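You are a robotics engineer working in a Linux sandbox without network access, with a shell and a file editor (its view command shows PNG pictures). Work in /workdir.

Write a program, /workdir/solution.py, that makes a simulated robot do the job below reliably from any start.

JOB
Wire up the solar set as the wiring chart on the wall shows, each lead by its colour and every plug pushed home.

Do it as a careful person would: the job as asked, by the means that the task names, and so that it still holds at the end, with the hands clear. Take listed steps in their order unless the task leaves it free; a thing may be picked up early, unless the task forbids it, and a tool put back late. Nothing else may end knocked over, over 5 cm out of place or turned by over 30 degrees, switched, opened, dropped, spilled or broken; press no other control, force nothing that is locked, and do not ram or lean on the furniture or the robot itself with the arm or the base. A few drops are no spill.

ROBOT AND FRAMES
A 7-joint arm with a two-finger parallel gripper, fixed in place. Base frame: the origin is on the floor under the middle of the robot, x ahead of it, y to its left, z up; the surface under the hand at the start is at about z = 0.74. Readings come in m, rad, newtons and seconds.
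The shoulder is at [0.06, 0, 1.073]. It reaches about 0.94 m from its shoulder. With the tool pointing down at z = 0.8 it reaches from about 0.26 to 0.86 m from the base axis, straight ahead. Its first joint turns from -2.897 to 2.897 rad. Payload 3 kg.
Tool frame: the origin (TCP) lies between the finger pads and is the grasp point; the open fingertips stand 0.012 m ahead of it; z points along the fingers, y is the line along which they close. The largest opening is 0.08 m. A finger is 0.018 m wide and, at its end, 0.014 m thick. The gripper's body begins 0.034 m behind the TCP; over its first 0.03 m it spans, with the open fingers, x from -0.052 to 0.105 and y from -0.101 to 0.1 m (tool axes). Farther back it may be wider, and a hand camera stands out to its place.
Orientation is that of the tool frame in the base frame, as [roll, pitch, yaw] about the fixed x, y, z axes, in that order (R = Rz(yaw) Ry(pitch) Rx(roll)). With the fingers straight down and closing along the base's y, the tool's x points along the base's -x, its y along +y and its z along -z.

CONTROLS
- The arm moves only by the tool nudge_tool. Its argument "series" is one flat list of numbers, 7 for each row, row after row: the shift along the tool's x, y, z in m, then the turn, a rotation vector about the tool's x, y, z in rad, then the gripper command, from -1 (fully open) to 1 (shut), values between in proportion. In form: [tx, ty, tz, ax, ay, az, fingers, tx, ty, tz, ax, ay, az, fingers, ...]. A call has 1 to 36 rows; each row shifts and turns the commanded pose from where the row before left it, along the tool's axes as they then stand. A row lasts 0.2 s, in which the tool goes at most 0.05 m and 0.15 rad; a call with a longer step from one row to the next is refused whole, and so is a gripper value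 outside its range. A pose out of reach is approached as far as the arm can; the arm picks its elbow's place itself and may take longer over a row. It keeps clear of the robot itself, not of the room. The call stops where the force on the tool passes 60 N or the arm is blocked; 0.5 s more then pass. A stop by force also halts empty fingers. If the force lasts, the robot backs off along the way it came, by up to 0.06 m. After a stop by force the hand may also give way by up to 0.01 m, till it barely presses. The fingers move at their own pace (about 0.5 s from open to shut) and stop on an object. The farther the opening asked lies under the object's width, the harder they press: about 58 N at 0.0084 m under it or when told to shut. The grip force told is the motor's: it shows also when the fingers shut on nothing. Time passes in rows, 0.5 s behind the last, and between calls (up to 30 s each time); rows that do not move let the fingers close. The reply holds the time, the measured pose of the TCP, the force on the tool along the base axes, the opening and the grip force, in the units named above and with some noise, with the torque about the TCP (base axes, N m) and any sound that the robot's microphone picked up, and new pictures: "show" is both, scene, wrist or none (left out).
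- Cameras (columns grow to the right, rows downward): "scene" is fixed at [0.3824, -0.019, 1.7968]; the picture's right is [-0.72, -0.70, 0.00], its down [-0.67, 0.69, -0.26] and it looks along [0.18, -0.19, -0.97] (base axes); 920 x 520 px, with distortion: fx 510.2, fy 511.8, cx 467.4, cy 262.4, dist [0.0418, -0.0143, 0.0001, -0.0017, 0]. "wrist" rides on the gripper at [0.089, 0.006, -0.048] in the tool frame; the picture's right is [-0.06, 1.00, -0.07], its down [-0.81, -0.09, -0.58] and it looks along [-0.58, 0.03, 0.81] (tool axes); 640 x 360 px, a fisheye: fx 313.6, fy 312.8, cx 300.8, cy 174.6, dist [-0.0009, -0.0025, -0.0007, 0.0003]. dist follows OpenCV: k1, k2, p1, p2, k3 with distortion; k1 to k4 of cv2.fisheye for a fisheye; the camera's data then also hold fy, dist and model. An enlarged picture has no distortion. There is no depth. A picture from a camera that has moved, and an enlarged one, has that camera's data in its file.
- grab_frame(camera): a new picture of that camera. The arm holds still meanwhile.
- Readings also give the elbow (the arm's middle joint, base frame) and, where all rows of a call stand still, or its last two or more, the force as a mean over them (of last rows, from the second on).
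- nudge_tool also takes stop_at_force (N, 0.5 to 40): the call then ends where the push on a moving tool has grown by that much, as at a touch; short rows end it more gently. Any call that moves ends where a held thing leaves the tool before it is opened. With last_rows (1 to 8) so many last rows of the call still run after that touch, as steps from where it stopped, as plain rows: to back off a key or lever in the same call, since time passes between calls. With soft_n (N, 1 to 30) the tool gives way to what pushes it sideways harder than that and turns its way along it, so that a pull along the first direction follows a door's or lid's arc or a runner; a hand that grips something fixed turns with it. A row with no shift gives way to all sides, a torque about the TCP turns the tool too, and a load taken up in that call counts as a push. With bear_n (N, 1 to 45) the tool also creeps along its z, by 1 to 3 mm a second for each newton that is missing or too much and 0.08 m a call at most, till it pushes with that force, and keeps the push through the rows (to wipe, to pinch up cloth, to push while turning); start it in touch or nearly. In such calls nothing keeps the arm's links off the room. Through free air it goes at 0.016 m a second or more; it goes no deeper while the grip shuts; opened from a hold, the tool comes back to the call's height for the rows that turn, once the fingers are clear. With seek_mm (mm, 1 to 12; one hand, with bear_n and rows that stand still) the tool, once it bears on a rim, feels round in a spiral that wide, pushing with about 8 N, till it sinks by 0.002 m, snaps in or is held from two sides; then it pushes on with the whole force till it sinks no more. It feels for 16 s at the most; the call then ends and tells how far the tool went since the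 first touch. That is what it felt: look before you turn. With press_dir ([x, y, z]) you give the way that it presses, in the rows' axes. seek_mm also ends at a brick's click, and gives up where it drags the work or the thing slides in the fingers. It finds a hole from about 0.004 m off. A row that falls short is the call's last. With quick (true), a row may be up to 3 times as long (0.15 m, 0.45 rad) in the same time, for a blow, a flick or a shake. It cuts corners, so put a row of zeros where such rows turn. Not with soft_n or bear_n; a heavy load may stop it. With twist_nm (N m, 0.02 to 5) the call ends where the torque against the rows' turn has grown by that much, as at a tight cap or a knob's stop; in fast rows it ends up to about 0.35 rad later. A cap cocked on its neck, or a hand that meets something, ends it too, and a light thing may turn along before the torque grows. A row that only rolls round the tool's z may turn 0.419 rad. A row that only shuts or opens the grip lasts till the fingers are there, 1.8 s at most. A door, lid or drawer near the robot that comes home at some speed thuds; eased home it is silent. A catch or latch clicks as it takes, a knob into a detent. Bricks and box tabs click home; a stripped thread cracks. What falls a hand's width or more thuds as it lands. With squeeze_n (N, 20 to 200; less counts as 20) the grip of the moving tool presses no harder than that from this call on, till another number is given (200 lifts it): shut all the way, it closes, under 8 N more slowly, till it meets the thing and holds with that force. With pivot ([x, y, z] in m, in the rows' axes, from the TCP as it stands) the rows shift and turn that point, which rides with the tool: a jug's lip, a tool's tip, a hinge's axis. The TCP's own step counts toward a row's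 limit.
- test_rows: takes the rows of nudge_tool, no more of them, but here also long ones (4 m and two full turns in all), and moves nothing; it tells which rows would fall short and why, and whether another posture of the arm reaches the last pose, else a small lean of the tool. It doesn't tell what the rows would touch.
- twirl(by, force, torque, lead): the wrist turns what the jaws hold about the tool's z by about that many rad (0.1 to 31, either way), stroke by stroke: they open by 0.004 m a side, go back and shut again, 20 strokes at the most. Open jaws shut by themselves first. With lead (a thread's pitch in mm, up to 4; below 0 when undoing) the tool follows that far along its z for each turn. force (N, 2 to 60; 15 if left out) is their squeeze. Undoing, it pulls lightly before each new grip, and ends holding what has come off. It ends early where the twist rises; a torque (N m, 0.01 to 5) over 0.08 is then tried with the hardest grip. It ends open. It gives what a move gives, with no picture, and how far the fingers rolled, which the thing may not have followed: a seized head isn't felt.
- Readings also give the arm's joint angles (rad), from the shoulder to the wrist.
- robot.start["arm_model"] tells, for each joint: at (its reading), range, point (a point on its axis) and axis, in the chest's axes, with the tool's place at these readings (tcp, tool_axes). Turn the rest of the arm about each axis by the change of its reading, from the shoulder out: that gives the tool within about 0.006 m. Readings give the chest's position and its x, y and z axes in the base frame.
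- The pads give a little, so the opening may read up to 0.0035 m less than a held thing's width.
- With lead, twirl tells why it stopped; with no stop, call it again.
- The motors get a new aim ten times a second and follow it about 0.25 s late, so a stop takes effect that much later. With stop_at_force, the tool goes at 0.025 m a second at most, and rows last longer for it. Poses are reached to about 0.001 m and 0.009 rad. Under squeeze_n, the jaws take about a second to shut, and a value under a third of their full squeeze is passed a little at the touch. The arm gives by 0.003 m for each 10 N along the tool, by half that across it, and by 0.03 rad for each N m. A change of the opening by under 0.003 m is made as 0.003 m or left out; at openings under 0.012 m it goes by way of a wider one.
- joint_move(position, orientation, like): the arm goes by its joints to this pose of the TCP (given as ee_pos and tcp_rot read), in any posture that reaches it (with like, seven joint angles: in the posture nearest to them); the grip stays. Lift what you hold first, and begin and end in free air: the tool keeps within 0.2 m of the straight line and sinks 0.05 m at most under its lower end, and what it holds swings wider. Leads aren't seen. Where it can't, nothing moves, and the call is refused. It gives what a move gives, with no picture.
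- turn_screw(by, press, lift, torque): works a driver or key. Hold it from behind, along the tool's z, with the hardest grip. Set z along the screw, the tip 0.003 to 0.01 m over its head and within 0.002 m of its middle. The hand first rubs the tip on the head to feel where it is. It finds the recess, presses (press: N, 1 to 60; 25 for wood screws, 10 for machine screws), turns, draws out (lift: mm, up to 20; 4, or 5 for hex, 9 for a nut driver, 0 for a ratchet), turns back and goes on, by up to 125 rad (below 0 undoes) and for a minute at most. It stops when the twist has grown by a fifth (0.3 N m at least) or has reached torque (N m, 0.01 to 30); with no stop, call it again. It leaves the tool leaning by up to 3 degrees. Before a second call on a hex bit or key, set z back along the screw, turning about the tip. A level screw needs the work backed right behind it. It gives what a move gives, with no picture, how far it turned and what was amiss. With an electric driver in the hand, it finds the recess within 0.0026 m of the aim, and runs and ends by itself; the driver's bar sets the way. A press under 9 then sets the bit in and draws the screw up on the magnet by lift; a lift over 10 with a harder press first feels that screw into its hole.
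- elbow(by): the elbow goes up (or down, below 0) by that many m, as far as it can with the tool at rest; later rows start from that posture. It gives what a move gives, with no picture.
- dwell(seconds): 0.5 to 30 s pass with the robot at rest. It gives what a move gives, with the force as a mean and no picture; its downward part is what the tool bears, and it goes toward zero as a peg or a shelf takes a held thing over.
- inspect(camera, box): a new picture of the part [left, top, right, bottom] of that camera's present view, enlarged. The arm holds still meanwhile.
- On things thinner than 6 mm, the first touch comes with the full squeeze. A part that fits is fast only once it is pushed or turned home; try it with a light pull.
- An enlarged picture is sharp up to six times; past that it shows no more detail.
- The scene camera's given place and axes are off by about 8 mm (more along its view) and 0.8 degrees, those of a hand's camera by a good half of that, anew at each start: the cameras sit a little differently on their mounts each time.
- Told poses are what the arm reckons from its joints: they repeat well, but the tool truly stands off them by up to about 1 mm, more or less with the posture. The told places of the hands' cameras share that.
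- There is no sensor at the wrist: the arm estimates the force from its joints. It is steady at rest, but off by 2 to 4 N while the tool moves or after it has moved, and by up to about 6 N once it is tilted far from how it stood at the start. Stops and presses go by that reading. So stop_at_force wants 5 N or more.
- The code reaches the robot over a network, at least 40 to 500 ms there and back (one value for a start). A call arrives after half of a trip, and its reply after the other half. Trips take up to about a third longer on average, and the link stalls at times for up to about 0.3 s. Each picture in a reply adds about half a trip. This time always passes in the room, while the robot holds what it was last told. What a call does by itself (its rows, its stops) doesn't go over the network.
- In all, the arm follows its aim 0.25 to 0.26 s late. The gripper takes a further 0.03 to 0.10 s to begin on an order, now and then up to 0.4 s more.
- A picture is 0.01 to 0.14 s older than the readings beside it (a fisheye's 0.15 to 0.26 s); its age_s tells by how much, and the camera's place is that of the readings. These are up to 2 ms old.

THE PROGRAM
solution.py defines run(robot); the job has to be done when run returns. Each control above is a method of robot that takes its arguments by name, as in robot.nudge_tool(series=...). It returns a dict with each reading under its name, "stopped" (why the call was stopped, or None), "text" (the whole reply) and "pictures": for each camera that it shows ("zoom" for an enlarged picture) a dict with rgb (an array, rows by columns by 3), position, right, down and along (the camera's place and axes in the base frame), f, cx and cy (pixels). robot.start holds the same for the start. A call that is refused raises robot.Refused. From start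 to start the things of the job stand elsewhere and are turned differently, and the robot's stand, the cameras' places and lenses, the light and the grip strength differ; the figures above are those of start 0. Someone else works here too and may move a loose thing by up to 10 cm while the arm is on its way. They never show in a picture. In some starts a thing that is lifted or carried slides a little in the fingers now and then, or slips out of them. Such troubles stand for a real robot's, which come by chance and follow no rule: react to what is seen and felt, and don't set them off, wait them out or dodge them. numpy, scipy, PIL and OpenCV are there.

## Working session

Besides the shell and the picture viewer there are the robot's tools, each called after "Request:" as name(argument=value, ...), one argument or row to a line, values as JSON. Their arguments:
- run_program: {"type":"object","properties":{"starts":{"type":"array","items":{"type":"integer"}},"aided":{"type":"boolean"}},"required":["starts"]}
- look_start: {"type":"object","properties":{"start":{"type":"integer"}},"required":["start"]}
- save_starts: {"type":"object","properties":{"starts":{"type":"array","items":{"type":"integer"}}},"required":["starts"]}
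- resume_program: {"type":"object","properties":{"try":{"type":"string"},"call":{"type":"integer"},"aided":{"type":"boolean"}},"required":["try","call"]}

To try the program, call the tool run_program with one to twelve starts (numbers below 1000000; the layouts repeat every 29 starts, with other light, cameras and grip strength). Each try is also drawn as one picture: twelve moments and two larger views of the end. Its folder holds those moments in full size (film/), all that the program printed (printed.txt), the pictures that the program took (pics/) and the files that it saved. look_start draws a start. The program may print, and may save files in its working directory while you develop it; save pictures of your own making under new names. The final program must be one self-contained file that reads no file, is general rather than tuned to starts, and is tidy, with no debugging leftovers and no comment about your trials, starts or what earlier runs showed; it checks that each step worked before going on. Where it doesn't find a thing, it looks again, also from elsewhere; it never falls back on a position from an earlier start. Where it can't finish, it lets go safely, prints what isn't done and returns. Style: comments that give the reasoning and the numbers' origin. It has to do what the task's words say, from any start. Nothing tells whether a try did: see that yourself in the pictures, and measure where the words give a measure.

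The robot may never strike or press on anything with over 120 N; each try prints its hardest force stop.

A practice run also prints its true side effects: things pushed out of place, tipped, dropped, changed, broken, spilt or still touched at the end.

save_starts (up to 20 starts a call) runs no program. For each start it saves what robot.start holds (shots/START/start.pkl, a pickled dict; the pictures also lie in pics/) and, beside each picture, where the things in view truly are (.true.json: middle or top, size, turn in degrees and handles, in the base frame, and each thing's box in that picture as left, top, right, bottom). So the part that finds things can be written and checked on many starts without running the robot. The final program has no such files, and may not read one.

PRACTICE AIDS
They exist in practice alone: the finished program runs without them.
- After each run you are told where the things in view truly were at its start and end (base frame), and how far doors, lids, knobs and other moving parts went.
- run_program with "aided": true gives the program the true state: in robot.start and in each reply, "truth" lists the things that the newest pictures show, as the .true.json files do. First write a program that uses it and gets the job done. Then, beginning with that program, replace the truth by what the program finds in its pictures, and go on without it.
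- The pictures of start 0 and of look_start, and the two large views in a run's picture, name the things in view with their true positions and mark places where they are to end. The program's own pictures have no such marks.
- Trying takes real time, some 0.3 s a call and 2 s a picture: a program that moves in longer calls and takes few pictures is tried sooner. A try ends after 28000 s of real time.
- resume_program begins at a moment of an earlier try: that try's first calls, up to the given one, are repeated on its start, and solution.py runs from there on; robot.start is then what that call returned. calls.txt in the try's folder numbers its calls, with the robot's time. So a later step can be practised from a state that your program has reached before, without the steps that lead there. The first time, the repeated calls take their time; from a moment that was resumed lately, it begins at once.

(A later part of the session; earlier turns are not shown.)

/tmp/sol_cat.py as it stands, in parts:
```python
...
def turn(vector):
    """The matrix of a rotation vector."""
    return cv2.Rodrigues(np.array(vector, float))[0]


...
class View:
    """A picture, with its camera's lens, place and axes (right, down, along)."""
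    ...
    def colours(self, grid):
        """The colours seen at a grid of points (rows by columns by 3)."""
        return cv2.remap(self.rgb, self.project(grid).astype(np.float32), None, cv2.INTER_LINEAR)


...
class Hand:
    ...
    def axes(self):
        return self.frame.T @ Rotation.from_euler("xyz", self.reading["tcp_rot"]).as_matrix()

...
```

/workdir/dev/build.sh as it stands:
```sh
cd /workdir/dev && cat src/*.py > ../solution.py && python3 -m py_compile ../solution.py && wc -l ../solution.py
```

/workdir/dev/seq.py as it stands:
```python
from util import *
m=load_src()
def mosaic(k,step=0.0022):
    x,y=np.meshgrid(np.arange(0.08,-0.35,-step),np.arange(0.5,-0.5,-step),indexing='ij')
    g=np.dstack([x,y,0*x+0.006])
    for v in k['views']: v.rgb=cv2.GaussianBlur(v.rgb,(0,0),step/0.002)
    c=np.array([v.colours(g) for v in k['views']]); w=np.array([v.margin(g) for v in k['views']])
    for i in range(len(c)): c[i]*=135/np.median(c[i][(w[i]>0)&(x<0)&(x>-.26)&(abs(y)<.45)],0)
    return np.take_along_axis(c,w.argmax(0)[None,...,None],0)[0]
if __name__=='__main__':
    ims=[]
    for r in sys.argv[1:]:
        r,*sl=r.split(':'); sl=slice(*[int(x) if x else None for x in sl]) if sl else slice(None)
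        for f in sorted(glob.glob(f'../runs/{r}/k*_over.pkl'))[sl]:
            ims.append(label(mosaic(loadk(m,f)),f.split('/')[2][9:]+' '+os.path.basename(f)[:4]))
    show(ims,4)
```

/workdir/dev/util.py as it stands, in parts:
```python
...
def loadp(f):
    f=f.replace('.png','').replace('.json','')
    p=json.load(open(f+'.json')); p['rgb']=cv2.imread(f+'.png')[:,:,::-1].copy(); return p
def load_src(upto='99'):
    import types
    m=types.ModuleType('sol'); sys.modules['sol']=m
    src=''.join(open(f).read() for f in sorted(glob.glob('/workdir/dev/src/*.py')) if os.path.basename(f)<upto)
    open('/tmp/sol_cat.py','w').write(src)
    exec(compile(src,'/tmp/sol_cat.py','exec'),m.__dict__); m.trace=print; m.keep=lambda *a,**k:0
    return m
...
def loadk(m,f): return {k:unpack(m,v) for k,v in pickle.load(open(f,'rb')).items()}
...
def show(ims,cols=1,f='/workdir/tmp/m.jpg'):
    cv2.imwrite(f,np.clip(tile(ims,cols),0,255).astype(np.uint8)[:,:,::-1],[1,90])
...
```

Request:
run_program(
  starts=[123,125,126,128,129,130,133,135,136,137,138,140],
)

```text
start 123: the program ran to its end; ended at 1114 s after 484 calls; force stops 0; side effects: none; picture: runs/020_start123/film.png
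truly, at the start (base frame, m): 
truly, at the end (base frame, m): yellow lead middle [0.334, 0.456, 0.756]; yellow plug middle [0.304, 0.647, 0.781], turned -39.0 degrees; yellow plug middle [0.509, 0.477, 0.781], turned -38.0 degrees; red lead middle [0.624, 0.217, 0.755]; red plug middle [0.815, 0.229, 0.781], turned -39.0 degrees; red plug middle [0.609, 0.397, 0.781], turned -40.0 degrees; white lead middle [0.425, 0.439, 0.764]; white plug middle [0.423, 0.547, 0.781], turned -38.0 degrees; white plug middle [0.543, 0.451, 0.782], turned -38.0 degrees; green lead middle [0.582, 0.309, 0.764]; green plug middle [0.695, 0.327, 0.782], turned -39.0 degrees; green plug middle [0.575, 0.423, 0.782], turned -40.0 degrees
All eight plugs are home.

start 125: the program ran to its end; ended at 743 s after 372 calls; force stops 0; side effects: none; picture: runs/020_start125/film.png
truly, at the start (base frame, m): yellow lead middle [0.444, 0.304, 0.74]; yellow plug middle [0.467, 0.505, 0.743], turned -39.0 degrees; yellow plug middle [0.606, 0.307, 0.743], turned -11.0 degrees; red lead middle [0.619, 0.061, 0.738]; red plug middle [0.797, -0.056, 0.743], turned -76.0 degrees; red plug middle [0.668, 0.261, 0.743], turned -67.0 degrees; white lead middle [0.774, 0.01, 0.74]; white plug middle [0.737, 0.11, 0.743], turned 3.0 degrees; white plug middle [0.856, 0.073, 0.743], turned -32.0 degrees; green lead middle [0.427, 0.283, 0.739]; green plug middle [0.51, 0.265, 0.743], turned -43.0 degrees; green plug middle [0.503, 0.372, 0.743], turned -70.0 degrees
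truly, at the end (base frame, m): yellow lead middle [0.447, 0.404, 0.755]; yellow plug middle [0.479, 0.581, 0.777], turned -50.0 degrees; yellow plug middle [0.647, 0.378, 0.777], turned -49.0 degrees; red lead middle [0.711, 0.102, 0.751]; red plug middle [0.9, 0.073, 0.777], turned -50.0 degrees; red plug middle [0.732, 0.276, 0.777], turned -50.0 degrees; white lead middle [0.564, 0.348, 0.764]; white plug middle [0.578, 0.462, 0.777], turned -49.0 degrees; white plug middle [0.675, 0.344, 0.777], turned -50.0 degrees; green lead middle [0.683, 0.199, 0.764]; green plug middle [0.801, 0.193, 0.777], turned -50.0 degrees; green plug middle [0.704, 0.311, 0.777], turned -51.0 degrees
All eight plugs are home.

start 126: the program ran to its end; ended at 879 s after 455 calls; force stops 0; side effects: none; picture: runs/020_start126/film.png
truly, at the start (base frame, m): yellow lead middle [0.323, 0.403, 0.73]; yellow plug middle [0.344, 0.607, 0.743], turned -66.0 degrees; yellow plug middle [0.478, 0.337, 0.744], turned -20.0 degrees; red lead middle [0.475, 0.229, 0.728]; red plug middle [0.647, 0.126, 0.743], turned -91.0 degrees; red plug middle [0.542, 0.398, 0.743], turned -54.0 degrees; white lead middle [0.477, 0.314, 0.741]; white plug middle [0.474, 0.441, 0.743], turned -46.0 degrees; white plug middle [0.616, 0.255, 0.743], turned -93.0 degrees; green lead middle [0.354, 0.566, 0.74]; green plug middle [0.462, 0.611, 0.743], turned -13.0 degrees; green plug middle [0.283, 0.681, 0.743], turned -9.0 degrees
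truly, at the end (base frame, m): yellow lead middle [0.36, 0.541, 0.75]; yellow plug middle [0.368, 0.727, 0.775], turned -48.0 degrees; yellow plug middle [0.545, 0.528, 0.776], turned -47.0 degrees; red lead middle [0.622, 0.261, 0.749]; red plug middle [0.806, 0.233, 0.776], turned -49.0 degrees; red plug middle [0.63, 0.431, 0.775], turned -48.0 degrees; white lead middle [0.464, 0.491, 0.763]; white plug middle [0.472, 0.61, 0.776], turned -47.0 degrees; white plug middle [0.573, 0.496, 0.776], turned -48.0 degrees; green lead middle [0.588, 0.35, 0.761]; green plug middle [0.704, 0.349, 0.776], turned -48.0 degrees; green plug middle [0.602, 0.464, 0.776], turned -48.0 degrees
All eight plugs are home.

start 128: the program ran to its end; ended at 1147 s after 514 calls; force stops 0; side effects: none; picture: runs/020_start128/film.png
truly, at the start (base frame, m): yellow lead middle [0.484, 0.079, 0.733]; yellow plug middle [0.586, 0.241, 0.737], turned -108.0 degrees; yellow plug middle [0.609, -0.073, 0.737], turned -79.0 degrees; red lead middle [0.443, -0.355, 0.721]; red plug middle [0.613, -0.547, 0.737], turned -112.0 degrees; red plug middle [0.461, -0.137, 0.738], turned -58.0 degrees; white lead middle [0.503, -0.424, 0.733]; white plug middle [0.521, -0.293, 0.737], turned -57.0 degrees; white plug middle [0.621, -0.491, 0.737], turned -69.0 degrees; green lead middle [0.512, 0.016, 0.733]; green plug middle [0.581, -0.048, 0.737], turned -66.0 degrees; green plug middle [0.607, 0.107, 0.737], turned -78.0 degrees; camping cup middle [0.507, 0.382, 0.765], turned -73.0 degrees
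truly, at the end (base frame, m): yellow lead middle [0.554, 0.003, 0.743]; yellow plug middle [0.676, 0.149, 0.768], turned -88.0 degrees; yellow plug middle [0.688, -0.119, 0.768], turned -86.0 degrees; red lead middle [0.58, -0.369, 0.743]; red plug middle [0.709, -0.51, 0.768], turned -87.0 degrees; red plug middle [0.695, -0.242, 0.768], turned -88.0 degrees; white lead middle [0.601, -0.085, 0.755]; white plug middle [0.683, -0.006, 0.768], turned -88.0 degrees; white plug middle [0.691, -0.16, 0.768], turned -87.0 degrees; green lead middle [0.612, -0.283, 0.752]; green plug middle [0.7, -0.356, 0.768], turned -86.0 degrees; green plug middle [0.692, -0.201, 0.769], turned -87.0 degrees
All eight plugs are home.

start 129: the program ran to its end; ended at 964 s after 460 calls; force stops 0; side effects: none; picture: runs/020_start129/film.png
truly, at the start (base frame, m): yellow lead middle [0.308, 0.267, 0.721]; yellow plug middle [0.329, 0.463, 0.749], turned -59.0 degrees; yellow plug middle [0.491, 0.188, 0.749], turned -59.0 degrees; red lead middle [0.596, -0.004, 0.743]; red plug middle [0.758, -0.034, 0.748], turned -32.0 degrees; red plug middle [0.633, 0.185, 0.748], turned -61.0 degrees; white lead middle [0.692, 0.031, 0.744]; white plug middle [0.628, 0.154, 0.748], turned -21.0 degrees; white plug middle [0.814, 0.053, 0.748], turned -15.0 degrees; green lead middle [0.425, 0.37, 0.744]; green plug middle [0.513, 0.309, 0.748], turned -54.0 degrees; green plug middle [0.49, 0.485, 0.748], turned -72.0 degrees
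truly, at the end (base frame, m): yellow lead middle [0.395, 0.368, 0.757]; yellow plug middle [0.411, 0.551, 0.784], turned -50.0 degrees; yellow plug middle [0.579, 0.352, 0.783], turned -50.0 degrees; red lead middle [0.647, 0.068, 0.756]; red plug middle [0.833, 0.043, 0.783], turned -50.0 degrees; red plug middle [0.668, 0.244, 0.783], turned -51.0 degrees; white lead middle [0.489, 0.32, 0.768]; white plug middle [0.51, 0.432, 0.783], turned -51.0 degrees; white plug middle [0.609, 0.316, 0.784], turned -50.0 degrees; green lead middle [0.607, 0.185, 0.772]; green plug middle [0.733, 0.162, 0.784], turned -52.0 degrees; green plug middle [0.637, 0.28, 0.784], turned -53.0 degrees
All eight plugs are home.

start 130: the program ran to its end; ended at 863 s after 400 calls; force stops 0; side effects: none; picture: runs/020_start130/film.png
truly, at the start (base frame, m): yellow lead middle [0.298, 0.401, 0.745]; yellow plug middle [0.207, 0.607, 0.749], turned -14.0 degrees; yellow plug middle [0.478, 0.413, 0.748], turned -11.0 degrees; red lead middle [0.569, 0.224, 0.746]; red plug middle [0.745, 0.223, 0.748], turned -21.0 degrees; red plug middle [0.532, 0.42, 0.748], turned -43.0 degrees; white lead middle [0.594, 0.213, 0.745]; white plug middle [0.569, 0.359, 0.748], turned -17.0 degrees; white plug middle [0.709, 0.191, 0.748], turned -40.0 degrees; green lead middle [0.243, 0.501, 0.745]; green plug middle [0.373, 0.484, 0.748], turned -71.0 degrees; green plug middle [0.27, 0.558, 0.748], turned -109.0 degrees
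truly, at the end (base frame, m): yellow lead middle [0.277, 0.474, 0.755]; yellow plug middle [0.253, 0.659, 0.779], turned -39.0 degrees; yellow plug middle [0.46, 0.489, 0.779], turned -38.0 degrees; red lead middle [0.578, 0.234, 0.758]; red plug middle [0.768, 0.245, 0.78], turned -39.0 degrees; red plug middle [0.558, 0.412, 0.779], turned -39.0 degrees; white lead middle [0.378, 0.447, 0.767]; white plug middle [0.372, 0.56, 0.78], turned -39.0 degrees; white plug middle [0.493, 0.463, 0.78], turned -38.0 degrees; green lead middle [0.535, 0.322, 0.768]; green plug middle [0.646, 0.342, 0.779], turned -39.0 degrees; green plug middle [0.525, 0.438, 0.78], turned -39.0 degrees
All eight plugs are home.

start 133: the program ran to its end; ended at 1283 s after 617 calls; force stops 0; side effects: solar green lead a on the floor; solar green lead b on the floor; picture: runs/020_start133/film.png
truly, at the start (base frame, m): yellow lead middle [0.22, 0.483, 0.745]; yellow plug middle [0.264, 0.627, 0.749], turned -106.0 degrees; yellow plug middle [0.412, 0.356, 0.749], turned -89.0 degrees; red lead middle [0.505, 0.103, 0.742]; red plug middle [0.745, 0.072, 0.749], turned -64.0 degrees; red plug middle [0.454, 0.272, 0.749], turned -56.0 degrees; white lead middle [0.533, 0.216, 0.746]; white plug middle [0.587, 0.326, 0.749], turned -90.0 degrees; white plug middle [0.619, 0.157, 0.749], turned -41.0 degrees; green lead middle [0.38, 0.445, 0.746]; green plug middle [0.49, 0.429, 0.749], turned -26.0 degrees; green plug middle [0.368, 0.583, 0.749], turned -36.0 degrees
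truly, at the end (base frame, m): yellow lead middle [0.325, 0.443, 0.756]; yellow plug middle [0.332, 0.62, 0.782], turned -47.0 degrees; yellow plug middle [0.517, 0.43, 0.782], turned -46.0 degrees; red lead middle [0.596, 0.19, 0.756]; red plug middle [0.794, 0.148, 0.781], turned -47.0 degrees; red plug middle [0.608, 0.338, 0.781], turned -47.0 degrees; white lead middle [0.427, 0.398, 0.768]; white plug middle [0.439, 0.508, 0.781], turned -46.0 degrees; white plug middle [0.546, 0.399, 0.782], turned -48.0 degrees; green lead middle [0.452, -0.034, 0.009]; green plug middle [0.499, -0.005, 0.009], turned 46.0 degrees; green plug middle [0.454, 0.075, 0.009], turned -45.0 degrees
Not done: no plug is home in the controller's FAN, the fan.

start 135: the program ran to its end; ended at 849 s after 472 calls; force stops 0; side effects: none; picture: runs/020_start135/film.png
truly, at the start (base frame, m): yellow lead middle [0.314, 0.447, 0.739]; yellow plug middle [0.303, 0.698, 0.743], turned -23.0 degrees; yellow plug middle [0.47, 0.379, 0.743], turned -37.0 degrees; red lead middle [0.568, 0.097, 0.723]; red plug middle [0.768, 0.086, 0.743], turned -40.0 degrees; red plug middle [0.522, 0.292, 0.744], turned -40.0 degrees; white lead middle [0.624, 0.149, 0.739]; white plug middle [0.616, 0.292, 0.743], turned -39.0 degrees; white plug middle [0.753, 0.101, 0.743], turned -60.0 degrees; green lead middle [0.356, 0.464, 0.739]; green plug middle [0.474, 0.456, 0.743], turned -40.0 degrees; green plug middle [0.351, 0.599, 0.743], turned -37.0 degrees
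truly, at the end (base frame, m): yellow lead middle [0.369, 0.48, 0.751]; yellow plug middle [0.37, 0.666, 0.779], turned -47.0 degrees; yellow plug middle [0.551, 0.48, 0.779], turned -46.0 degrees; red lead middle [0.637, 0.199, 0.751]; red plug middle [0.825, 0.187, 0.779], turned -46.0 degrees; red plug middle [0.648, 0.377, 0.779], turned -47.0 degrees; white lead middle [0.465, 0.44, 0.763]; white plug middle [0.478, 0.554, 0.778], turned -47.0 degrees; white plug middle [0.583, 0.445, 0.779], turned -46.0 degrees; green lead middle [0.602, 0.294, 0.765]; green plug middle [0.718, 0.3, 0.779], turned -46.0 degrees; green plug middle [0.615, 0.411, 0.779], turned -47.0 degrees
All eight plugs are home.

start 136: the program ran to its end; ended at 865 s after 472 calls; force stops 0; side effects: none; picture: runs/020_start136/film.png
truly, at the start (base frame, m): yellow lead middle [0.278, 0.306, 0.727]; yellow plug middle [0.3, 0.515, 0.737], turned -63.0 degrees; yellow plug middle [0.437, 0.248, 0.737], turned -37.0 degrees; red lead middle [0.555, 0.02, 0.733]; red plug middle [0.755, -0.002, 0.737], turned -41.0 degrees; red plug middle [0.488, 0.225, 0.737], turned -35.0 degrees; white lead middle [0.57, 0.079, 0.733]; white plug middle [0.664, 0.128, 0.737], turned -92.0 degrees; white plug middle [0.658, 0.026, 0.737], turned -85.0 degrees; green lead middle [0.333, 0.354, 0.733]; green plug middle [0.431, 0.281, 0.737], turned -69.0 degrees; green plug middle [0.375, 0.491, 0.737], turned -53.0 degrees
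truly, at the end (base frame, m): yellow lead middle [0.358, 0.395, 0.743]; yellow plug middle [0.364, 0.585, 0.769], turned -49.0 degrees; yellow plug middle [0.538, 0.382, 0.769], turned -49.0 degrees; red lead middle [0.609, 0.11, 0.744]; red plug middle [0.796, 0.086, 0.769], turned -49.0 degrees; red plug middle [0.62, 0.287, 0.768], turned -49.0 degrees; white lead middle [0.452, 0.352, 0.751]; white plug middle [0.464, 0.467, 0.769], turned -49.0 degrees; white plug middle [0.565, 0.351, 0.769], turned -49.0 degrees; green lead middle [0.578, 0.206, 0.756]; green plug middle [0.694, 0.203, 0.769], turned -49.0 degrees; green plug middle [0.593, 0.319, 0.769], turned -49.0 degrees
All eight plugs are home.

start 137: the program ran to its end; ended at 1182 s after 559 calls; force stops 0; side effects: none; picture: runs/020_start137/film.png
truly, at the start (base frame, m): yellow lead middle [0.291, 0.378, 0.738]; yellow plug middle [0.286, 0.613, 0.742], turned -43.0 degrees; yellow plug middle [0.455, 0.265, 0.742], turned -26.0 degrees; red lead middle [0.61, 0.077, 0.738]; red plug middle [0.821, -0.012, 0.742], turned -81.0 degrees; red plug middle [0.64, 0.242, 0.742], turned -71.0 degrees; white lead middle [0.626, 0.051, 0.74]; white plug middle [0.543, 0.15, 0.742], turned -16.0 degrees; white plug middle [0.741, 0.099, 0.742], turned -3.0 degrees; green lead middle [0.38, 0.365, 0.739]; green plug middle [0.453, 0.448, 0.742], turned 11.0 degrees; green plug middle [0.33, 0.447, 0.742], turned -31.0 degrees; valve middle [0.691, -0.299, 0.747], turned 0.0 degrees; furred valve middle [0.758, -0.202, 0.747], turned -105.0 degrees
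truly, at the end (base frame, m): yellow lead middle [0.354, 0.412, 0.752]; yellow plug middle [0.382, 0.575, 0.773], turned -50.0 degrees; yellow plug middle [0.551, 0.366, 0.773], turned -50.0 degrees; red lead middle [0.614, 0.093, 0.748]; red plug middle [0.801, 0.065, 0.773], turned -50.0 degrees; red plug middle [0.629, 0.271, 0.772], turned -51.0 degrees; white lead middle [0.462, 0.341, 0.758]; white plug middle [0.479, 0.454, 0.773], turned -51.0 degrees; white plug middle [0.577, 0.334, 0.774], turned -50.0 degrees; green lead middle [0.576, 0.217, 0.764]; green plug middle [0.701, 0.185, 0.773], turned -54.0 degrees; green plug middle [0.603, 0.303, 0.773], turned -52.0 degrees
All eight plugs are home.

start 138: the program ran to its end; ended at 849 s after 427 calls; force stops 0; side effects: none; picture: runs/020_start138/film.png
truly, at the start (base frame, m): yellow lead middle [0.44, -0.036, 0.751]; yellow plug middle [0.493, 0.154, 0.755], turned -89.0 degrees; yellow plug middle [0.601, -0.228, 0.755], turned -108.0 degrees; red lead middle [0.43, -0.454, 0.751]; red plug middle [0.522, -0.679, 0.755], turned -124.0 degrees; red plug middle [0.546, -0.269, 0.755], turned -81.0 degrees; white lead middle [0.533, -0.446, 0.751]; white plug middle [0.627, -0.345, 0.755], turned -92.0 degrees; white plug middle [0.586, -0.573, 0.755], turned -107.0 degrees; green lead middle [0.472, -0.029, 0.751]; green plug middle [0.56, -0.102, 0.755], turned -75.0 degrees; green plug middle [0.548, 0.079, 0.755], turned -75.0 degrees
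truly, at the end (base frame, m): yellow lead middle [0.503, -0.058, 0.761]; yellow plug middle [0.631, 0.085, 0.787], turned -90.0 degrees; yellow plug middle [0.633, -0.18, 0.787], turned -89.0 degrees; red lead middle [0.506, -0.443, 0.762]; red plug middle [0.635, -0.575, 0.787], turned -90.0 degrees; red plug middle [0.633, -0.309, 0.787], turned -90.0 degrees; white lead middle [0.546, -0.146, 0.774]; white plug middle [0.631, -0.069, 0.787], turned -90.0 degrees; white plug middle [0.634, -0.223, 0.788], turned -89.0 degrees; green lead middle [0.547, -0.343, 0.774]; green plug middle [0.634, -0.42, 0.787], turned -89.0 degrees; green plug middle [0.633, -0.266, 0.787], turned -90.0 degrees
All eight plugs are home.

start 140: the program ran to its end; ended at 961 s after 495 calls; force stops 0; side effects: none; picture: runs/020_start140/film.png
truly, at the start (base frame, m): yellow lead middle [0.378, 0.254, 0.724]; yellow plug middle [0.342, 0.454, 0.738], turned -43.0 degrees; yellow plug middle [0.578, 0.235, 0.738], turned -42.0 degrees; red lead middle [0.641, 0.039, 0.734]; red plug middle [0.845, -0.036, 0.738], turned -67.0 degrees; red plug middle [0.617, 0.27, 0.738], turned -34.0 degrees; white lead middle [0.7, 0.064, 0.734]; white plug middle [0.707, 0.175, 0.738], turned -52.0 degrees; white plug middle [0.832, 0.052, 0.738], turned -56.0 degrees; green lead middle [0.401, 0.407, 0.734]; green plug middle [0.504, 0.327, 0.738], turned -98.0 degrees; green plug middle [0.471, 0.51, 0.738], turned -79.0 degrees
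truly, at the end (base frame, m): yellow lead middle [0.418, 0.359, 0.746]; yellow plug middle [0.42, 0.546, 0.774], turned -47.0 degrees; yellow plug middle [0.598, 0.357, 0.774], turned -47.0 degrees; red lead middle [0.691, 0.063, 0.746]; red plug middle [0.869, 0.061, 0.774], turned -47.0 degrees; red plug middle [0.693, 0.252, 0.773], turned -48.0 degrees; white lead middle [0.511, 0.322, 0.759]; white plug middle [0.527, 0.433, 0.774], turned -48.0 degrees; white plug middle [0.63, 0.322, 0.774], turned -47.0 degrees; green lead middle [0.652, 0.17, 0.757]; green plug middle [0.764, 0.176, 0.774], turned -47.0 degrees; green plug middle [0.662, 0.288, 0.774], turned -48.0 degrees
All eight plugs are home.
```

```bash
cd /workdir/dev; python3 summ.py 020; python3 seq.py 020_start133:0:28
```

```text
123 t=1112 YWYWGRGR [-1, -1, 1, -1, 0, 0, -1, -1] 
      y0'24 Cg1 y2'16 Tr1 r5'19 Tr25 Tr1 r7'16 Cg1 Cw1 g6'26 Tg1 Cw1h g4'20 w1'22 Tw7{thud} w3'23
125 t=742 YWYWGRGR [0, 3, 1, 5, 0, 0, 0, 0] 
      y2'5 y0'3 r5'5 Tr1 r7'4 Tg13(STOP k24) Cw1 g6'5 g4'3 w1'3 Tw7(STOP k35) w3'6
126 t=878 YWYWGRGR [0, 2, 0, 3, -1, 1, -1, 0] 
      Tg5(STOP k11)<k11 s now the measured one> r7'22 r5'17 y0'16 Ty7 Cw1 y2'16 Cg3 Cw1 w1'19 Tw1 w3'33 Tg7 g6'20 Tg25 g4'8
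128 t=1145 YWYWGRGR [1, 2, 1, 3, -1, 0, 0, 0] 
      r7'14 r5'23 Ty1 y2'18 Ty19 y0'9 Tw5 Cg1 Cw1 w1'24 Tw1 Tw3 w3'17 g6(OOR)<k36 a pose is out of reach>(OOR) Tg3 g6'15 Tg13 Tg1 g4'19
129 t=962 YWYWGRGR [-1, 3, 1, 2, 0, 0, 0, -1] 
      Tr5 r7'8 Tr5 r5'11 y0'9 Cg1 y2'7 Cw1 Cg1 g6'8 Tg11 g4'9 w1'7 Tw1<k38  along as the tool got> Tw9 w3'10
130 t=860 YWYWGRGR [-1, 3, 1, 3, -1, 0, -1, 0] 
      r7'23 r5'20 y0'22 y2'22 Cg1 Cw1 w1'22 Tw1 w3'24 g6'25 Tg11 g4'28
133 t=1282 YWYW.R.R [-2, 1, -1, 4, 0, 0] 
      Tw1 r7'7 Cw1 Tr3 r5'9 Ty1 Cg1 Ty5 Ty3 y2'11 Ty23 y0'12 Tg11 Cw1 Cg1 Tw1 w1'9 Tw1 Tw1 Tg57 Tw1h w3'15 Tg37(STOP k45) Tg25(STOP k46) Tg9 Tg11{thud, thud}
135 t=848 YWYWGRGR [-1, -1, 0, -3, -1, -1, -1, -2] 
      Cg1 y2'8 Ty9 y0'7 Cw1 r5'7 Tr11 r7'15 Cw1 Cg1 w1'7 Tw1 w3'6 g6'7 Tg9 g4'8
136 t=864 YWYWGRGR [-1, -2, 0, 0, -1, 0, -1, 0] 
      y0'32 Cg1 y2'24 r5'25 Tr1 r7'31 Tg49 Cw1 g6'29 Tg9(STOP k30) g4'32 w1'26 Tw9(STOP k37)<k37 s now the measured one> Tw1h<k38 came down on something> Tw0h w3'24
137 t=1180 YWYWGRGR [-1, 3, 0, 4, 0, 0, -1, -1] 
      Tg11 y2'18 Ty21(STOP k15) Ty1h y0'20 Tr1 Cw1 r5'16 Tr9 Tr11 r7'28 Tg1h Cw1 Cg1 g6'22 Tg7 g4'24 w1'22 Tw1h Tw9 w3'14
138 t=848 YWYWGRGR [1, 1, 1, 2, 1, 1, 1, 1] 
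      Cw3 r5'5 Tr7 r7'7 y2'6 Ty9 y0'9 Cg1 w1'7 Tw9 w3'7 Tg1 g6'8 Tg9 g4'7
140 t=960 YWYWGRGR [0, -1, 0, 0, 0, 2, -1, 1] 
      Ty1<k11 came down on something> Ty5 y0'19 Ty1h y2'17 r5'16 Tr1 r7'17 Cw1 Cg1 w1'15 Tw1 Cg15 Tw1 w3'21 g6'19 Tg7 g4'16
```

View /workdir/tmp/m.jpg

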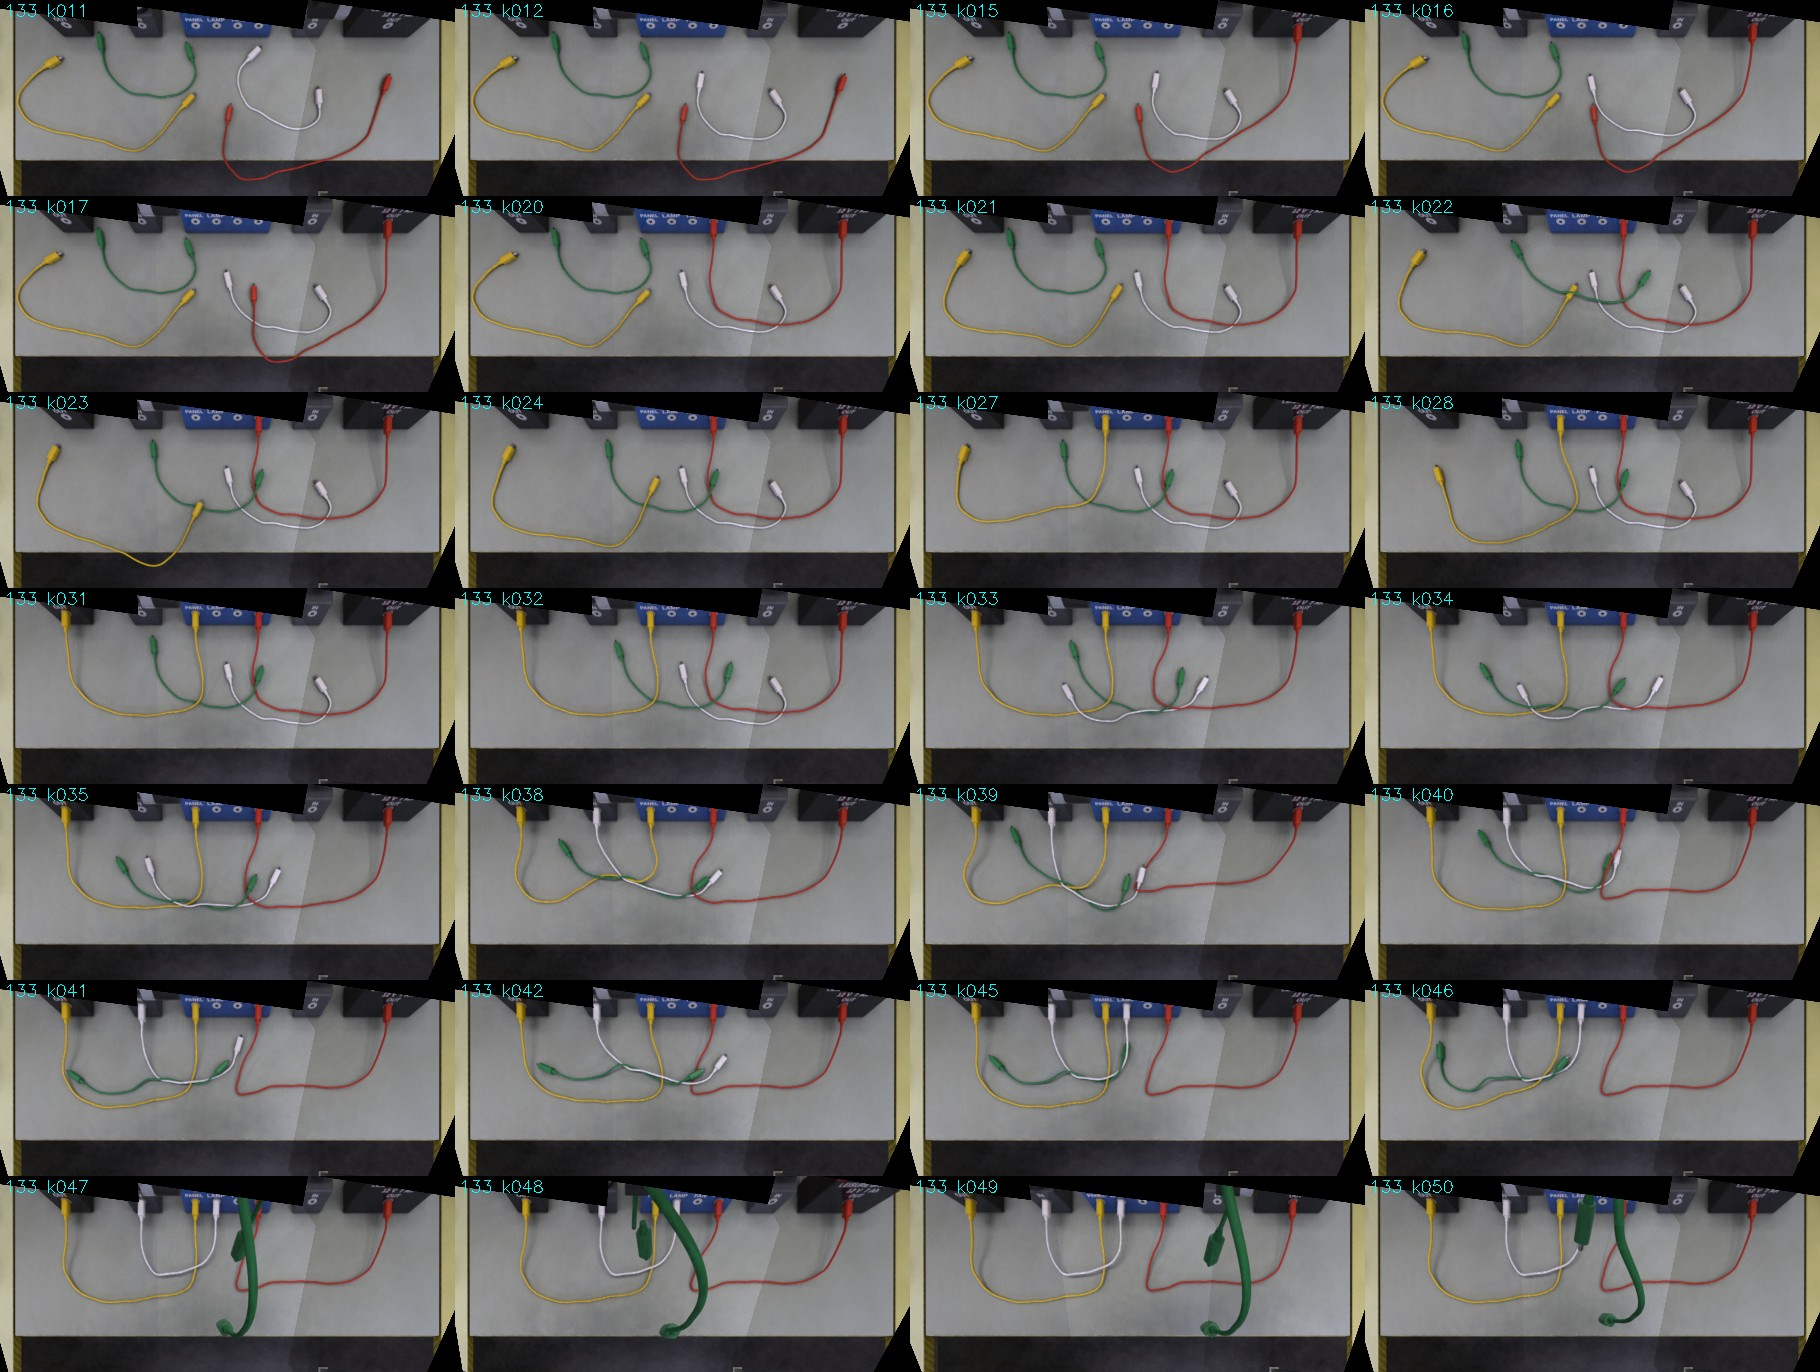

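```bash
cd /workdir/dev; for s in 133 125 126 136 137 129 123; do echo "-- $s"; grep -B3 -A1 -E "^move: stopped|HEARD|along as the tool" ../runs/020_start$s/trace.txt | grep -v '^==' | grep -v '^$' | cut -c1-250; done; sed -n '/== k36 /,/== k39 /p' ../runs/020_start128/trace.txt | cut -c1-300; grep -h "tug grip" ../runs/020*/trace.txt | awk '{print $(NF-1), $NF}' | awk '$1<0.008' | sort -n | tr '\n' ';'
```

```text
-- 133
tug green end [-0.076  0.029] index 37 spot [-0.123  0.167] goal [-0.17  0.26] [-44. -44.  10. -23.] avoid []
move: stopped in row 2: the held thing left the tool; the commanded pose is now the measured one [] [0.794, 0.548, 0.103, 2.278, -0.75, 0.278, 1.599]
  tug grip [-0.1262  0.1702  0.0141] 0.0041 0.7
--
tug green end [-0.104  0.067] index 25 spot [-0.133  0.177] goal [-0.11  0.26] [-70. -70.  10. -18.] avoid []
move: stopped in row 2: the held thing left the tool; the commanded pose is now the measured one [] [1.075, 0.534, -0.099, 2.29, -0.417, 0.316, 1.829]
  tug grip [-0.1341  0.1799  0.0142] 0.0037 4.4
--
tug green end [-0.242 -0.186] index 11 spot [-0.233 -0.238] goal [-0.17 -0.08] [104. -76.  10. 100.] avoid []
  tug grip [-0.2344 -0.2355  0.0135] 0.0027 0.1
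  tug end 0.0027 0.1
  HEARD thud, thud
-- 125
tug green end [-0.158  0.089] index 13 spot [-0.222  0.078] goal [-0.23 -0.02] [24. 24. 10. 33.] avoid []
move: stopped in row 1: the held thing left the tool; the commanded pose is now the measured one [] [0.405, 0.515, 0.164, 2.452, 0.358, 0.04, -0.918]
  tug grip [-0.2266  0.0773  0.0151] 0.0039 2.3
--
tug white end [-0.159 -0.069] index 7 spot [-0.165 -0.035] goal [-0.14  0.03] [-80. -80.  10.  45.] avoid []
move: stopped in row 2: the held thing left the tool; the commanded pose is now the measured one [] [0.476, 0.639, -0.105, 2.126, -0.319, 0.311, 1.405]
  tug grip [-0.1644 -0.033   0.0152] 0.0036 6.2
-- 126
tug green end [-0.02   0.183] index 5 spot [-0.04   0.169] goal [-0.125  0.15 ] [ 15.  15.  28. -50.] avoid []
  tug grip [-0.0445  0.1666  0.0164] 0.0111 34.0
move: stopped in row 2: the held thing left the tool; the commanded pose is now the measured one [] [0.916, 0.745, 0.044, 1.894, -0.141, 0.009, 0.089]
  SETBACK stopped in row 2: the held thing left the tool; the commanded pose is now the measured one [-0.0442  0.1678  0.0764] [-0.7891  0.1651  0.2   ] 0.0039
-- 136
tug green end [-0.14   0.077] index 9 spot [-0.162  0.038] goal [-0.14 -0.02] [ 63.  63.  10. -28.] avoid []
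move: stopped in row 2: the held thing left the tool; the commanded pose is now the measured one [] [0.616, 0.497, 0.042, 2.424, 0.749, 0.202, -1.899]
  tug grip [-0.1619  0.0344  0.0168] 0.0038 4.1
--
tug white end [-0.161 -0.083] index 9 spot [-0.163 -0.038] goal [-0.155  0.03 ] [-82. -82.  10.  47.] avoid []
  tug grip [-0.1649 -0.0345  0.0171] 0.0018 66.7
move: stopped in row 1: the held thing left the tool; the commanded pose is now the measured one [] [0.428, 0.468, -0.017, 2.417, -0.686, 0.239, 1.796]
  SETBACK stopped in row 1: the held thing left the tool; the commanded pose is now the measured one [-0.1654 -0.0349  0.0305] [-0.3349 -1.2992  0.5   ] 0.004
-- 137
tug yellow end [-0.062  0.421] index 21 spot [-0.164  0.4  ] goal [-0.185  0.26 ] [44. 44. 28.  9.] avoid []
move: stopped in row 2: the held thing left the tool; the commanded pose is now the measured one [] [0.906, 0.712, 0.405, 2.367, 0.328, -0.391, -0.621]
  tug grip [-0.1677  0.3968  0.0148] 0.0036 2.1
-- 129
tug white end [-0.102 -0.083] index 1 spot [-0.107 -0.082] goal [-0.11  0.01] [-31. -31.  28.  -4.] avoid []
  tug grip [-0.1094 -0.0808  0.0162] 0.0128 56.7
  SETBACK stopped in row 5: the force on the tool changed by as much as was asked; the commanded pose now lies on the row's line, as far along as the tool got [-0.1085 -0.0046  0.0788] [ 2.4943 -6.0851 -2.6   ] 0.0128
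-- 123
tug white end [-0.152 -0.081] index 7 spot [-0.165 -0.049] goal [-0.14  0.02] [-70. -70.  10.  35.] avoid []
  tug grip [-0.1672 -0.0455  0.0145] 0.0043 2.4
  tug end 0.0035 0.0
  HEARD thud
== k36 t=819 YWYW.R.R out [2, 2, 1, 3, 0, 1] g(-85,290,14,0.13) g(-210,36,-62,0.08)
plug_in green [-0.211   0.0368] -62 -> 6
  close [(array([-0.1,  0.1]), 0, 0.03)]
  grip [-1.3  1.2 -0.3] open -1.4 roll 0 [-2.464, -0.808, 2.262, 2.611, -0.496, -0.34, 1.59]
move: None ['out of reach, approached as far as the arm can: row 7 (row 7: joint 1, 6 at its end (1 is at the shoulder); short by 0.011 m and 0.052 rad)'] [-2.861, -0.742, 2.182, 2.389, -1.082, -0.578, 1.323]
  SETBACK a pose is out of reach [-0.1909 -0.0521  0.0805] [-0.953   0.9496 -1.2   ] 0.0108
move: None ['out of reach, approached as far as the arm can: row 4 (row 4: joint 1, 6 at its end (1 is at the shoulder); short by 0.005 m and 0.017 rad)'] [-2.841, -0.782, 2.185, 2.395, -1.025, -0.579, 1.304]
test_rows: would fall short: row 2 (row 2: joint 6, 7 at its end (1 is at the shoulder); short by 0.088 m and 0.0 rad; another posture of the arm reaches the last pose) [-2.84, -0.78, 2.185, 2.395, -1.025, -0.579, 1.306]

== k38 t=868 YWYW.R.R out [1, 3, 0, 3, 0, 1] g(-115,216,39,0.07) g(-161,-48,-26,0.06)
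tug green end [-0.162 -0.049] index 3 spot [-0.176 -0.044] goal [-0.14 -0.08] [-29. -29.  10.  -6.] avoid []
  tug grip [-0.178  -0.0417  0.0158] 0.0113 35.5
  tug end 0.0113 35.5

== k39 t=912 YWYW.R.R out [1, 3, 1, 3, 0, 1] g(-117,202,49,0.07) g(-125,-86,-31,0.06)
0.0018 66.7;0.0027 0.1;0.0029 26.1;0.0034 0.0;0.0034 6.4;0.0034 8.9;0.0035 4.5;0.0036 1.6;0.0036 2.1;0.0036 3.5;0.0036 3.9;0.0036 4.0;0.0036 4.5;0.0036 4.5;0.0036 4.7;0.0036 4.7;0.0036 5.1;0.0036 5.9;0.0036 6.2;0.0036 6.5;0.0036 6.9;0.0036 7.8;0.0036 7.8;0.0037 4.4;0.0038 3.8;0.0038 3.8;0.0038 4.1;0.0038 4.7;0.0038 5.0;0.0038 5.4;0.0038 5.5;0.0039 2.3;0.0039 2.3;0.0039 2.7;0.0041 0.7;0.0042 2.6;0.0043 2.4;0.0047 20.4;0.0056 26.2;0.0063 20.3;0.0065 26.3;
```

```bash
cd /workdir/runs/020_start133; ls film pics | tail -40 | tr '\n' ' '; tail -75 calls.txt | cut -c1-150 | head -50
```

```text
620_zoom.json 620_zoom.png 621_zoom.json 621_zoom.png 637_zoom.json 637_zoom.png 638_zoom.json 638_zoom.png 639_zoom.json 639_zoom.png 642_zoom.json 642_zoom.png 643_zoom.json 643_zoom.png 644_zoom.json 644_zoom.png 647_zoom.json 647_zoom.png 648_zoom.json 648_zoom.png 649_zoom.json 649_zoom.png 665_zoom.json 665_zoom.png 666_zoom.json 666_zoom.png 667_zoom.json 667_zoom.png 670_zoom.json 670_zoom.png 671_zoom.json 671_zoom.png 672_zoom.json 672_zoom.png 675_zoom.json 675_zoom.png 676_zoom.json 676_zoom.png 677_zoom.json 677_zoom.png 543 1132.7 s nudge_tool
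544 1139.3 s nudge_tool
545 1143.2 s nudge_tool
546 1144.4 s nudge_tool
547 1144.6 s test_rows
548 1156.4 s nudge_tool
549 1160.2 s joint_move
550 1161.2 s nudge_tool
551 1161.5 s inspect
552 1161.7 s inspect
553 1162.0 s inspect
554 1164.5 s joint_move
555 1165.5 s nudge_tool
556 1165.7 s inspect
557 1165.9 s inspect
558 1166.1 s inspect
559 1168.9 s joint_move
560 1169.9 s nudge_tool
561 1170.1 s inspect
562 1170.3 s inspect
563 1170.6 s inspect
564 1171.8 s test_rows
565 1176.0 s nudge_tool
566 1177.8 s nudge_tool
567 1180.3 s nudge_tool
568 1183.5 s nudge_tool
569 1184.3 s nudge_tool
570 1185.5 s nudge_tool
571 1195.7 s nudge_tool
572 1199.6 s nudge_tool
573 1200.8 s nudge_tool
574 1201.0 s test_rows
575 1213.0 s nudge_tool
576 1215.1 s joint_move
577 1216.2 s nudge_tool
578 1216.4 s inspect
579 1216.6 s inspect
580 1216.8 s inspect
581 1219.5 s joint_move
582 1220.5 s nudge_tool
583 1220.7 s inspect
584 1220.9 s inspect
585 1221.1 s inspect
586 1224.5 s joint_move
587 1225.5 s nudge_tool
588 1225.7 s inspect
589 1225.9 s inspect
590 1226.1 s inspect
591 1227.6 s test_rows
592 1231.7 s nudge_tool
```

```bash
cd /workdir/dev; sed -n '/== k46 /,/== k48 /p' ../runs/020_start133/trace.txt | cut -c1-300; sed -n 534,550p ../runs/020_start133/calls.txt; cat > ../solution.py <<'E'
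import numpy as np
def run(robot):
    def look():
        robot.inspect(camera="wrist", box=[200,0,420,200])
    r=robot.start
    print(r["ee_pos"], r["opening"], r["grip_force"])
    robot.grab_frame(camera="wrist")
    r=robot.nudge_tool(series=[0,0,0,0,0,0,0.4]*2, show="wrist"); print(r["text"][:300])
    for i in range(4):
        r=robot.nudge_tool(series=[0,0,-0.005,0,0,0,0.4]*(3+2*i)+[0,0,0,0,0,0,0.4]*2, show="wrist"); print(r["ee_pos"], r["opening"], r["mean force"])
E
```

```text
== k46 t=1118 YWYW.R.R out [-1, 3, 0, 3, 1, 1] g(-76,335,2,0.14) g(-103,66,-40,0.12)
tug green end [-0.104  0.067] index 25 spot [-0.133  0.177] goal [-0.11  0.26] [-70. -70.  10. -18.] avoid []
move: stopped in row 2: the held thing left the tool; the commanded pose is now the measured one [] [1.075, 0.534, -0.099, 2.29, -0.417, 0.316, 1.829]
  tug grip [-0.1341  0.1799  0.0142] 0.0037 4.4
  tug end 0.0037 4.4

== k47 t=1161 YWYW.?.R out [-2, 4, -1, 3, 1] g(-245,18) g(12,-68) r(5,-67,-3,0.11)

== k48 t=1166 YWYW.R.R out [-1, 3, 0, -3, 0, 0] g(-2,105,-6,0.29) g(-261,43)
534 1118.0 s inspect
535 1118.2 s inspect
536 1118.3 s inspect
537 1119.5 s test_rows
538 1123.3 s nudge_tool
539 1125.1 s nudge_tool
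540 1127.5 s nudge_tool
541 1130.7 s nudge_tool
542 1131.6 s nudge_tool
543 1132.7 s nudge_tool
544 1139.3 s nudge_tool
545 1143.2 s nudge_tool
546 1144.4 s nudge_tool
547 1144.6 s test_rows
548 1156.4 s nudge_tool
549 1160.2 s joint_move
550 1161.2 s nudge_tool
```

Request:
resume_program(
  try="020_start133",
  call=545,
)

```text
start 133: the program ran to its end; ended at 1154 s after 6 calls; force stops 0; side effects: solar green lead is still touched; picture: runs/021_start133/film.png
truly, at the start (base frame, m): yellow lead middle [0.22, 0.483, 0.745]; yellow plug middle [0.264, 0.627, 0.749], turned -106.0 degrees; yellow plug middle [0.412, 0.356, 0.749], turned -89.0 degrees; red lead middle [0.505, 0.103, 0.742]; red plug middle [0.745, 0.072, 0.749], turned -64.0 degrees; red plug middle [0.454, 0.272, 0.749], turned -56.0 degrees; white lead middle [0.533, 0.216, 0.746]; white plug middle [0.587, 0.326, 0.749], turned -90.0 degrees; white plug middle [0.619, 0.157, 0.749], turned -41.0 degrees; green lead middle [0.38, 0.445, 0.746]; green plug middle [0.49, 0.429, 0.749], turned -26.0 degrees; green plug middle [0.368, 0.583, 0.749], turned -36.0 degrees
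truly, at the end (base frame, m): 
[0.3119, 0.5018, 0.7611] 0.0037 4.7
time_s: 1144.7
ee_pos: [0.3118, 0.5018, 0.7613]
tcp_rot: [-3.141, 0.176, 2.381]
contact_force: [-1.1, 0.9, 2.1]
mean force: [-1.09, 0.9, 2.09]
torque: [-0.11, -0.16, 0.08]
opening: 0.0236
grip_force: 0.0
joint angles: [1.538, 0.656, -0.38, 2.094, 0.141, 0.503, 1.855]
elbow: [0.099, 0.2521, 1.277]
jo
[0.31, 0.5038, 0.7759] 0.0236 [-1.33, 1.88, 0.58]
[0.3062, 0.5063, 0.8003] 0.0236 [-0.14, 0.93, 0.15]
[0.3025, 0.5109, 0.8353] 0.0236 [-0.78, 2.52, 0.96]
[0.2965, 0.516, 0.8789] 0.0236 [-0.69, 2.38, 0.66]
```

```bash
cd /workdir/dev; sh build.sh; python3 - <<'E'
from util import *
fs=sorted(glob.glob('../runs/021_start133/pics/*wrist.png'))[-6:]; print(fs)
show([cv2.imread(f)[:,:,::-1] for f in fs],3)
E
```

```text
1232 ../solution.py
['../runs/021_start133/pics/605_wrist.png', '../runs/021_start133/pics/606_wrist.png', '../runs/021_start133/pics/607_wrist.png', '../runs/021_start133/pics/608_wrist.png', '../runs/021_start133/pics/609_wrist.png', '../runs/021_start133/pics/610_wrist.png']
```

View /workdir/tmp/m.jpg

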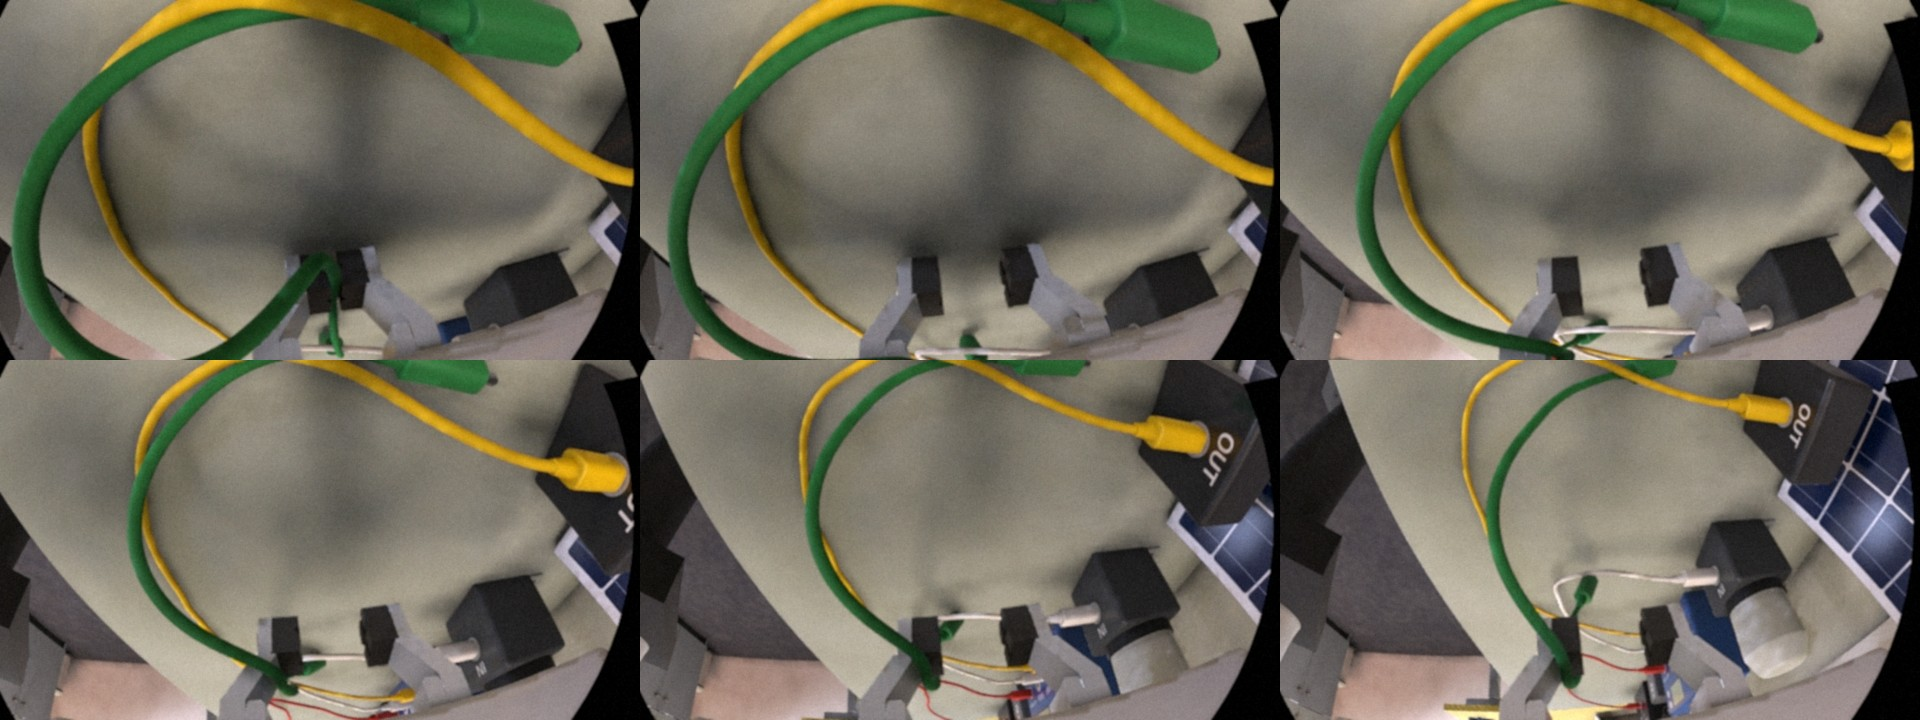

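```bash
cd /workdir/dev; cat > t11.py <<'E'
from util import *
import types
m=load_src()
k=loadk(m,'../runs/020_start133/k046_over.pkl'); me=k['mount']
fs=sorted(glob.glob('../runs/021_start133/pics/*wrist.png'))[-5:]
print(sorted(os.listdir('../runs/020_start133/pics'))[:6], json.load(open(fs[0][:-3]+'json')).keys())
s=loadk(m,'../runs/020_start133/k001_survey.pkl'); lens_axes=s['axes'].T@s['view'].axes
poss=[[0.3118, 0.5018, 0.7613],[0.31, 0.5038, 0.7759],[0.3062, 0.5063, 0.8003],[0.3025, 0.5109, 0.8353],[0.2965, 0.516, 0.8789]]
ims=[]
for f,p in zip(fs,poss):
    v=m.View(loadp(f)); A=v.axes@lens_axes.T; p=np.array(p)
    v.place=v.place+A@me[:3]; v.axes=m.turn(A@me[3:])@v.axes
    y,z=np.meshgrid(np.arange(-.035,.035,.0002),np.arange(-.03,.02,.0002))
    im=np.ascontiguousarray(np.clip(v.colours(p+np.dstack([0*y+.009,y,z])@A.T)*1.5,0,255).astype(np.uint8))
    for yy in (-.02,-.012,.012,.02):
        for zz in (-.01,0,.012): cv2.circle(im,(int((yy+.035)/.0002),int((zz+.03)/.0002)),2,(255,0,255),-1)
    ims.append(im)
show(ims,5)
E
python3 t11.py
```

```text
['000_scene.json', '000_scene.png', '000_wrist.json', '000_wrist.png', '007_wrist.json', '007_wrist.png'] dict_keys(['position', 'right', 'down', 'along', 'f', 'cx', 'cy', 'fy', 'dist', 'model', 'age_s'])
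```

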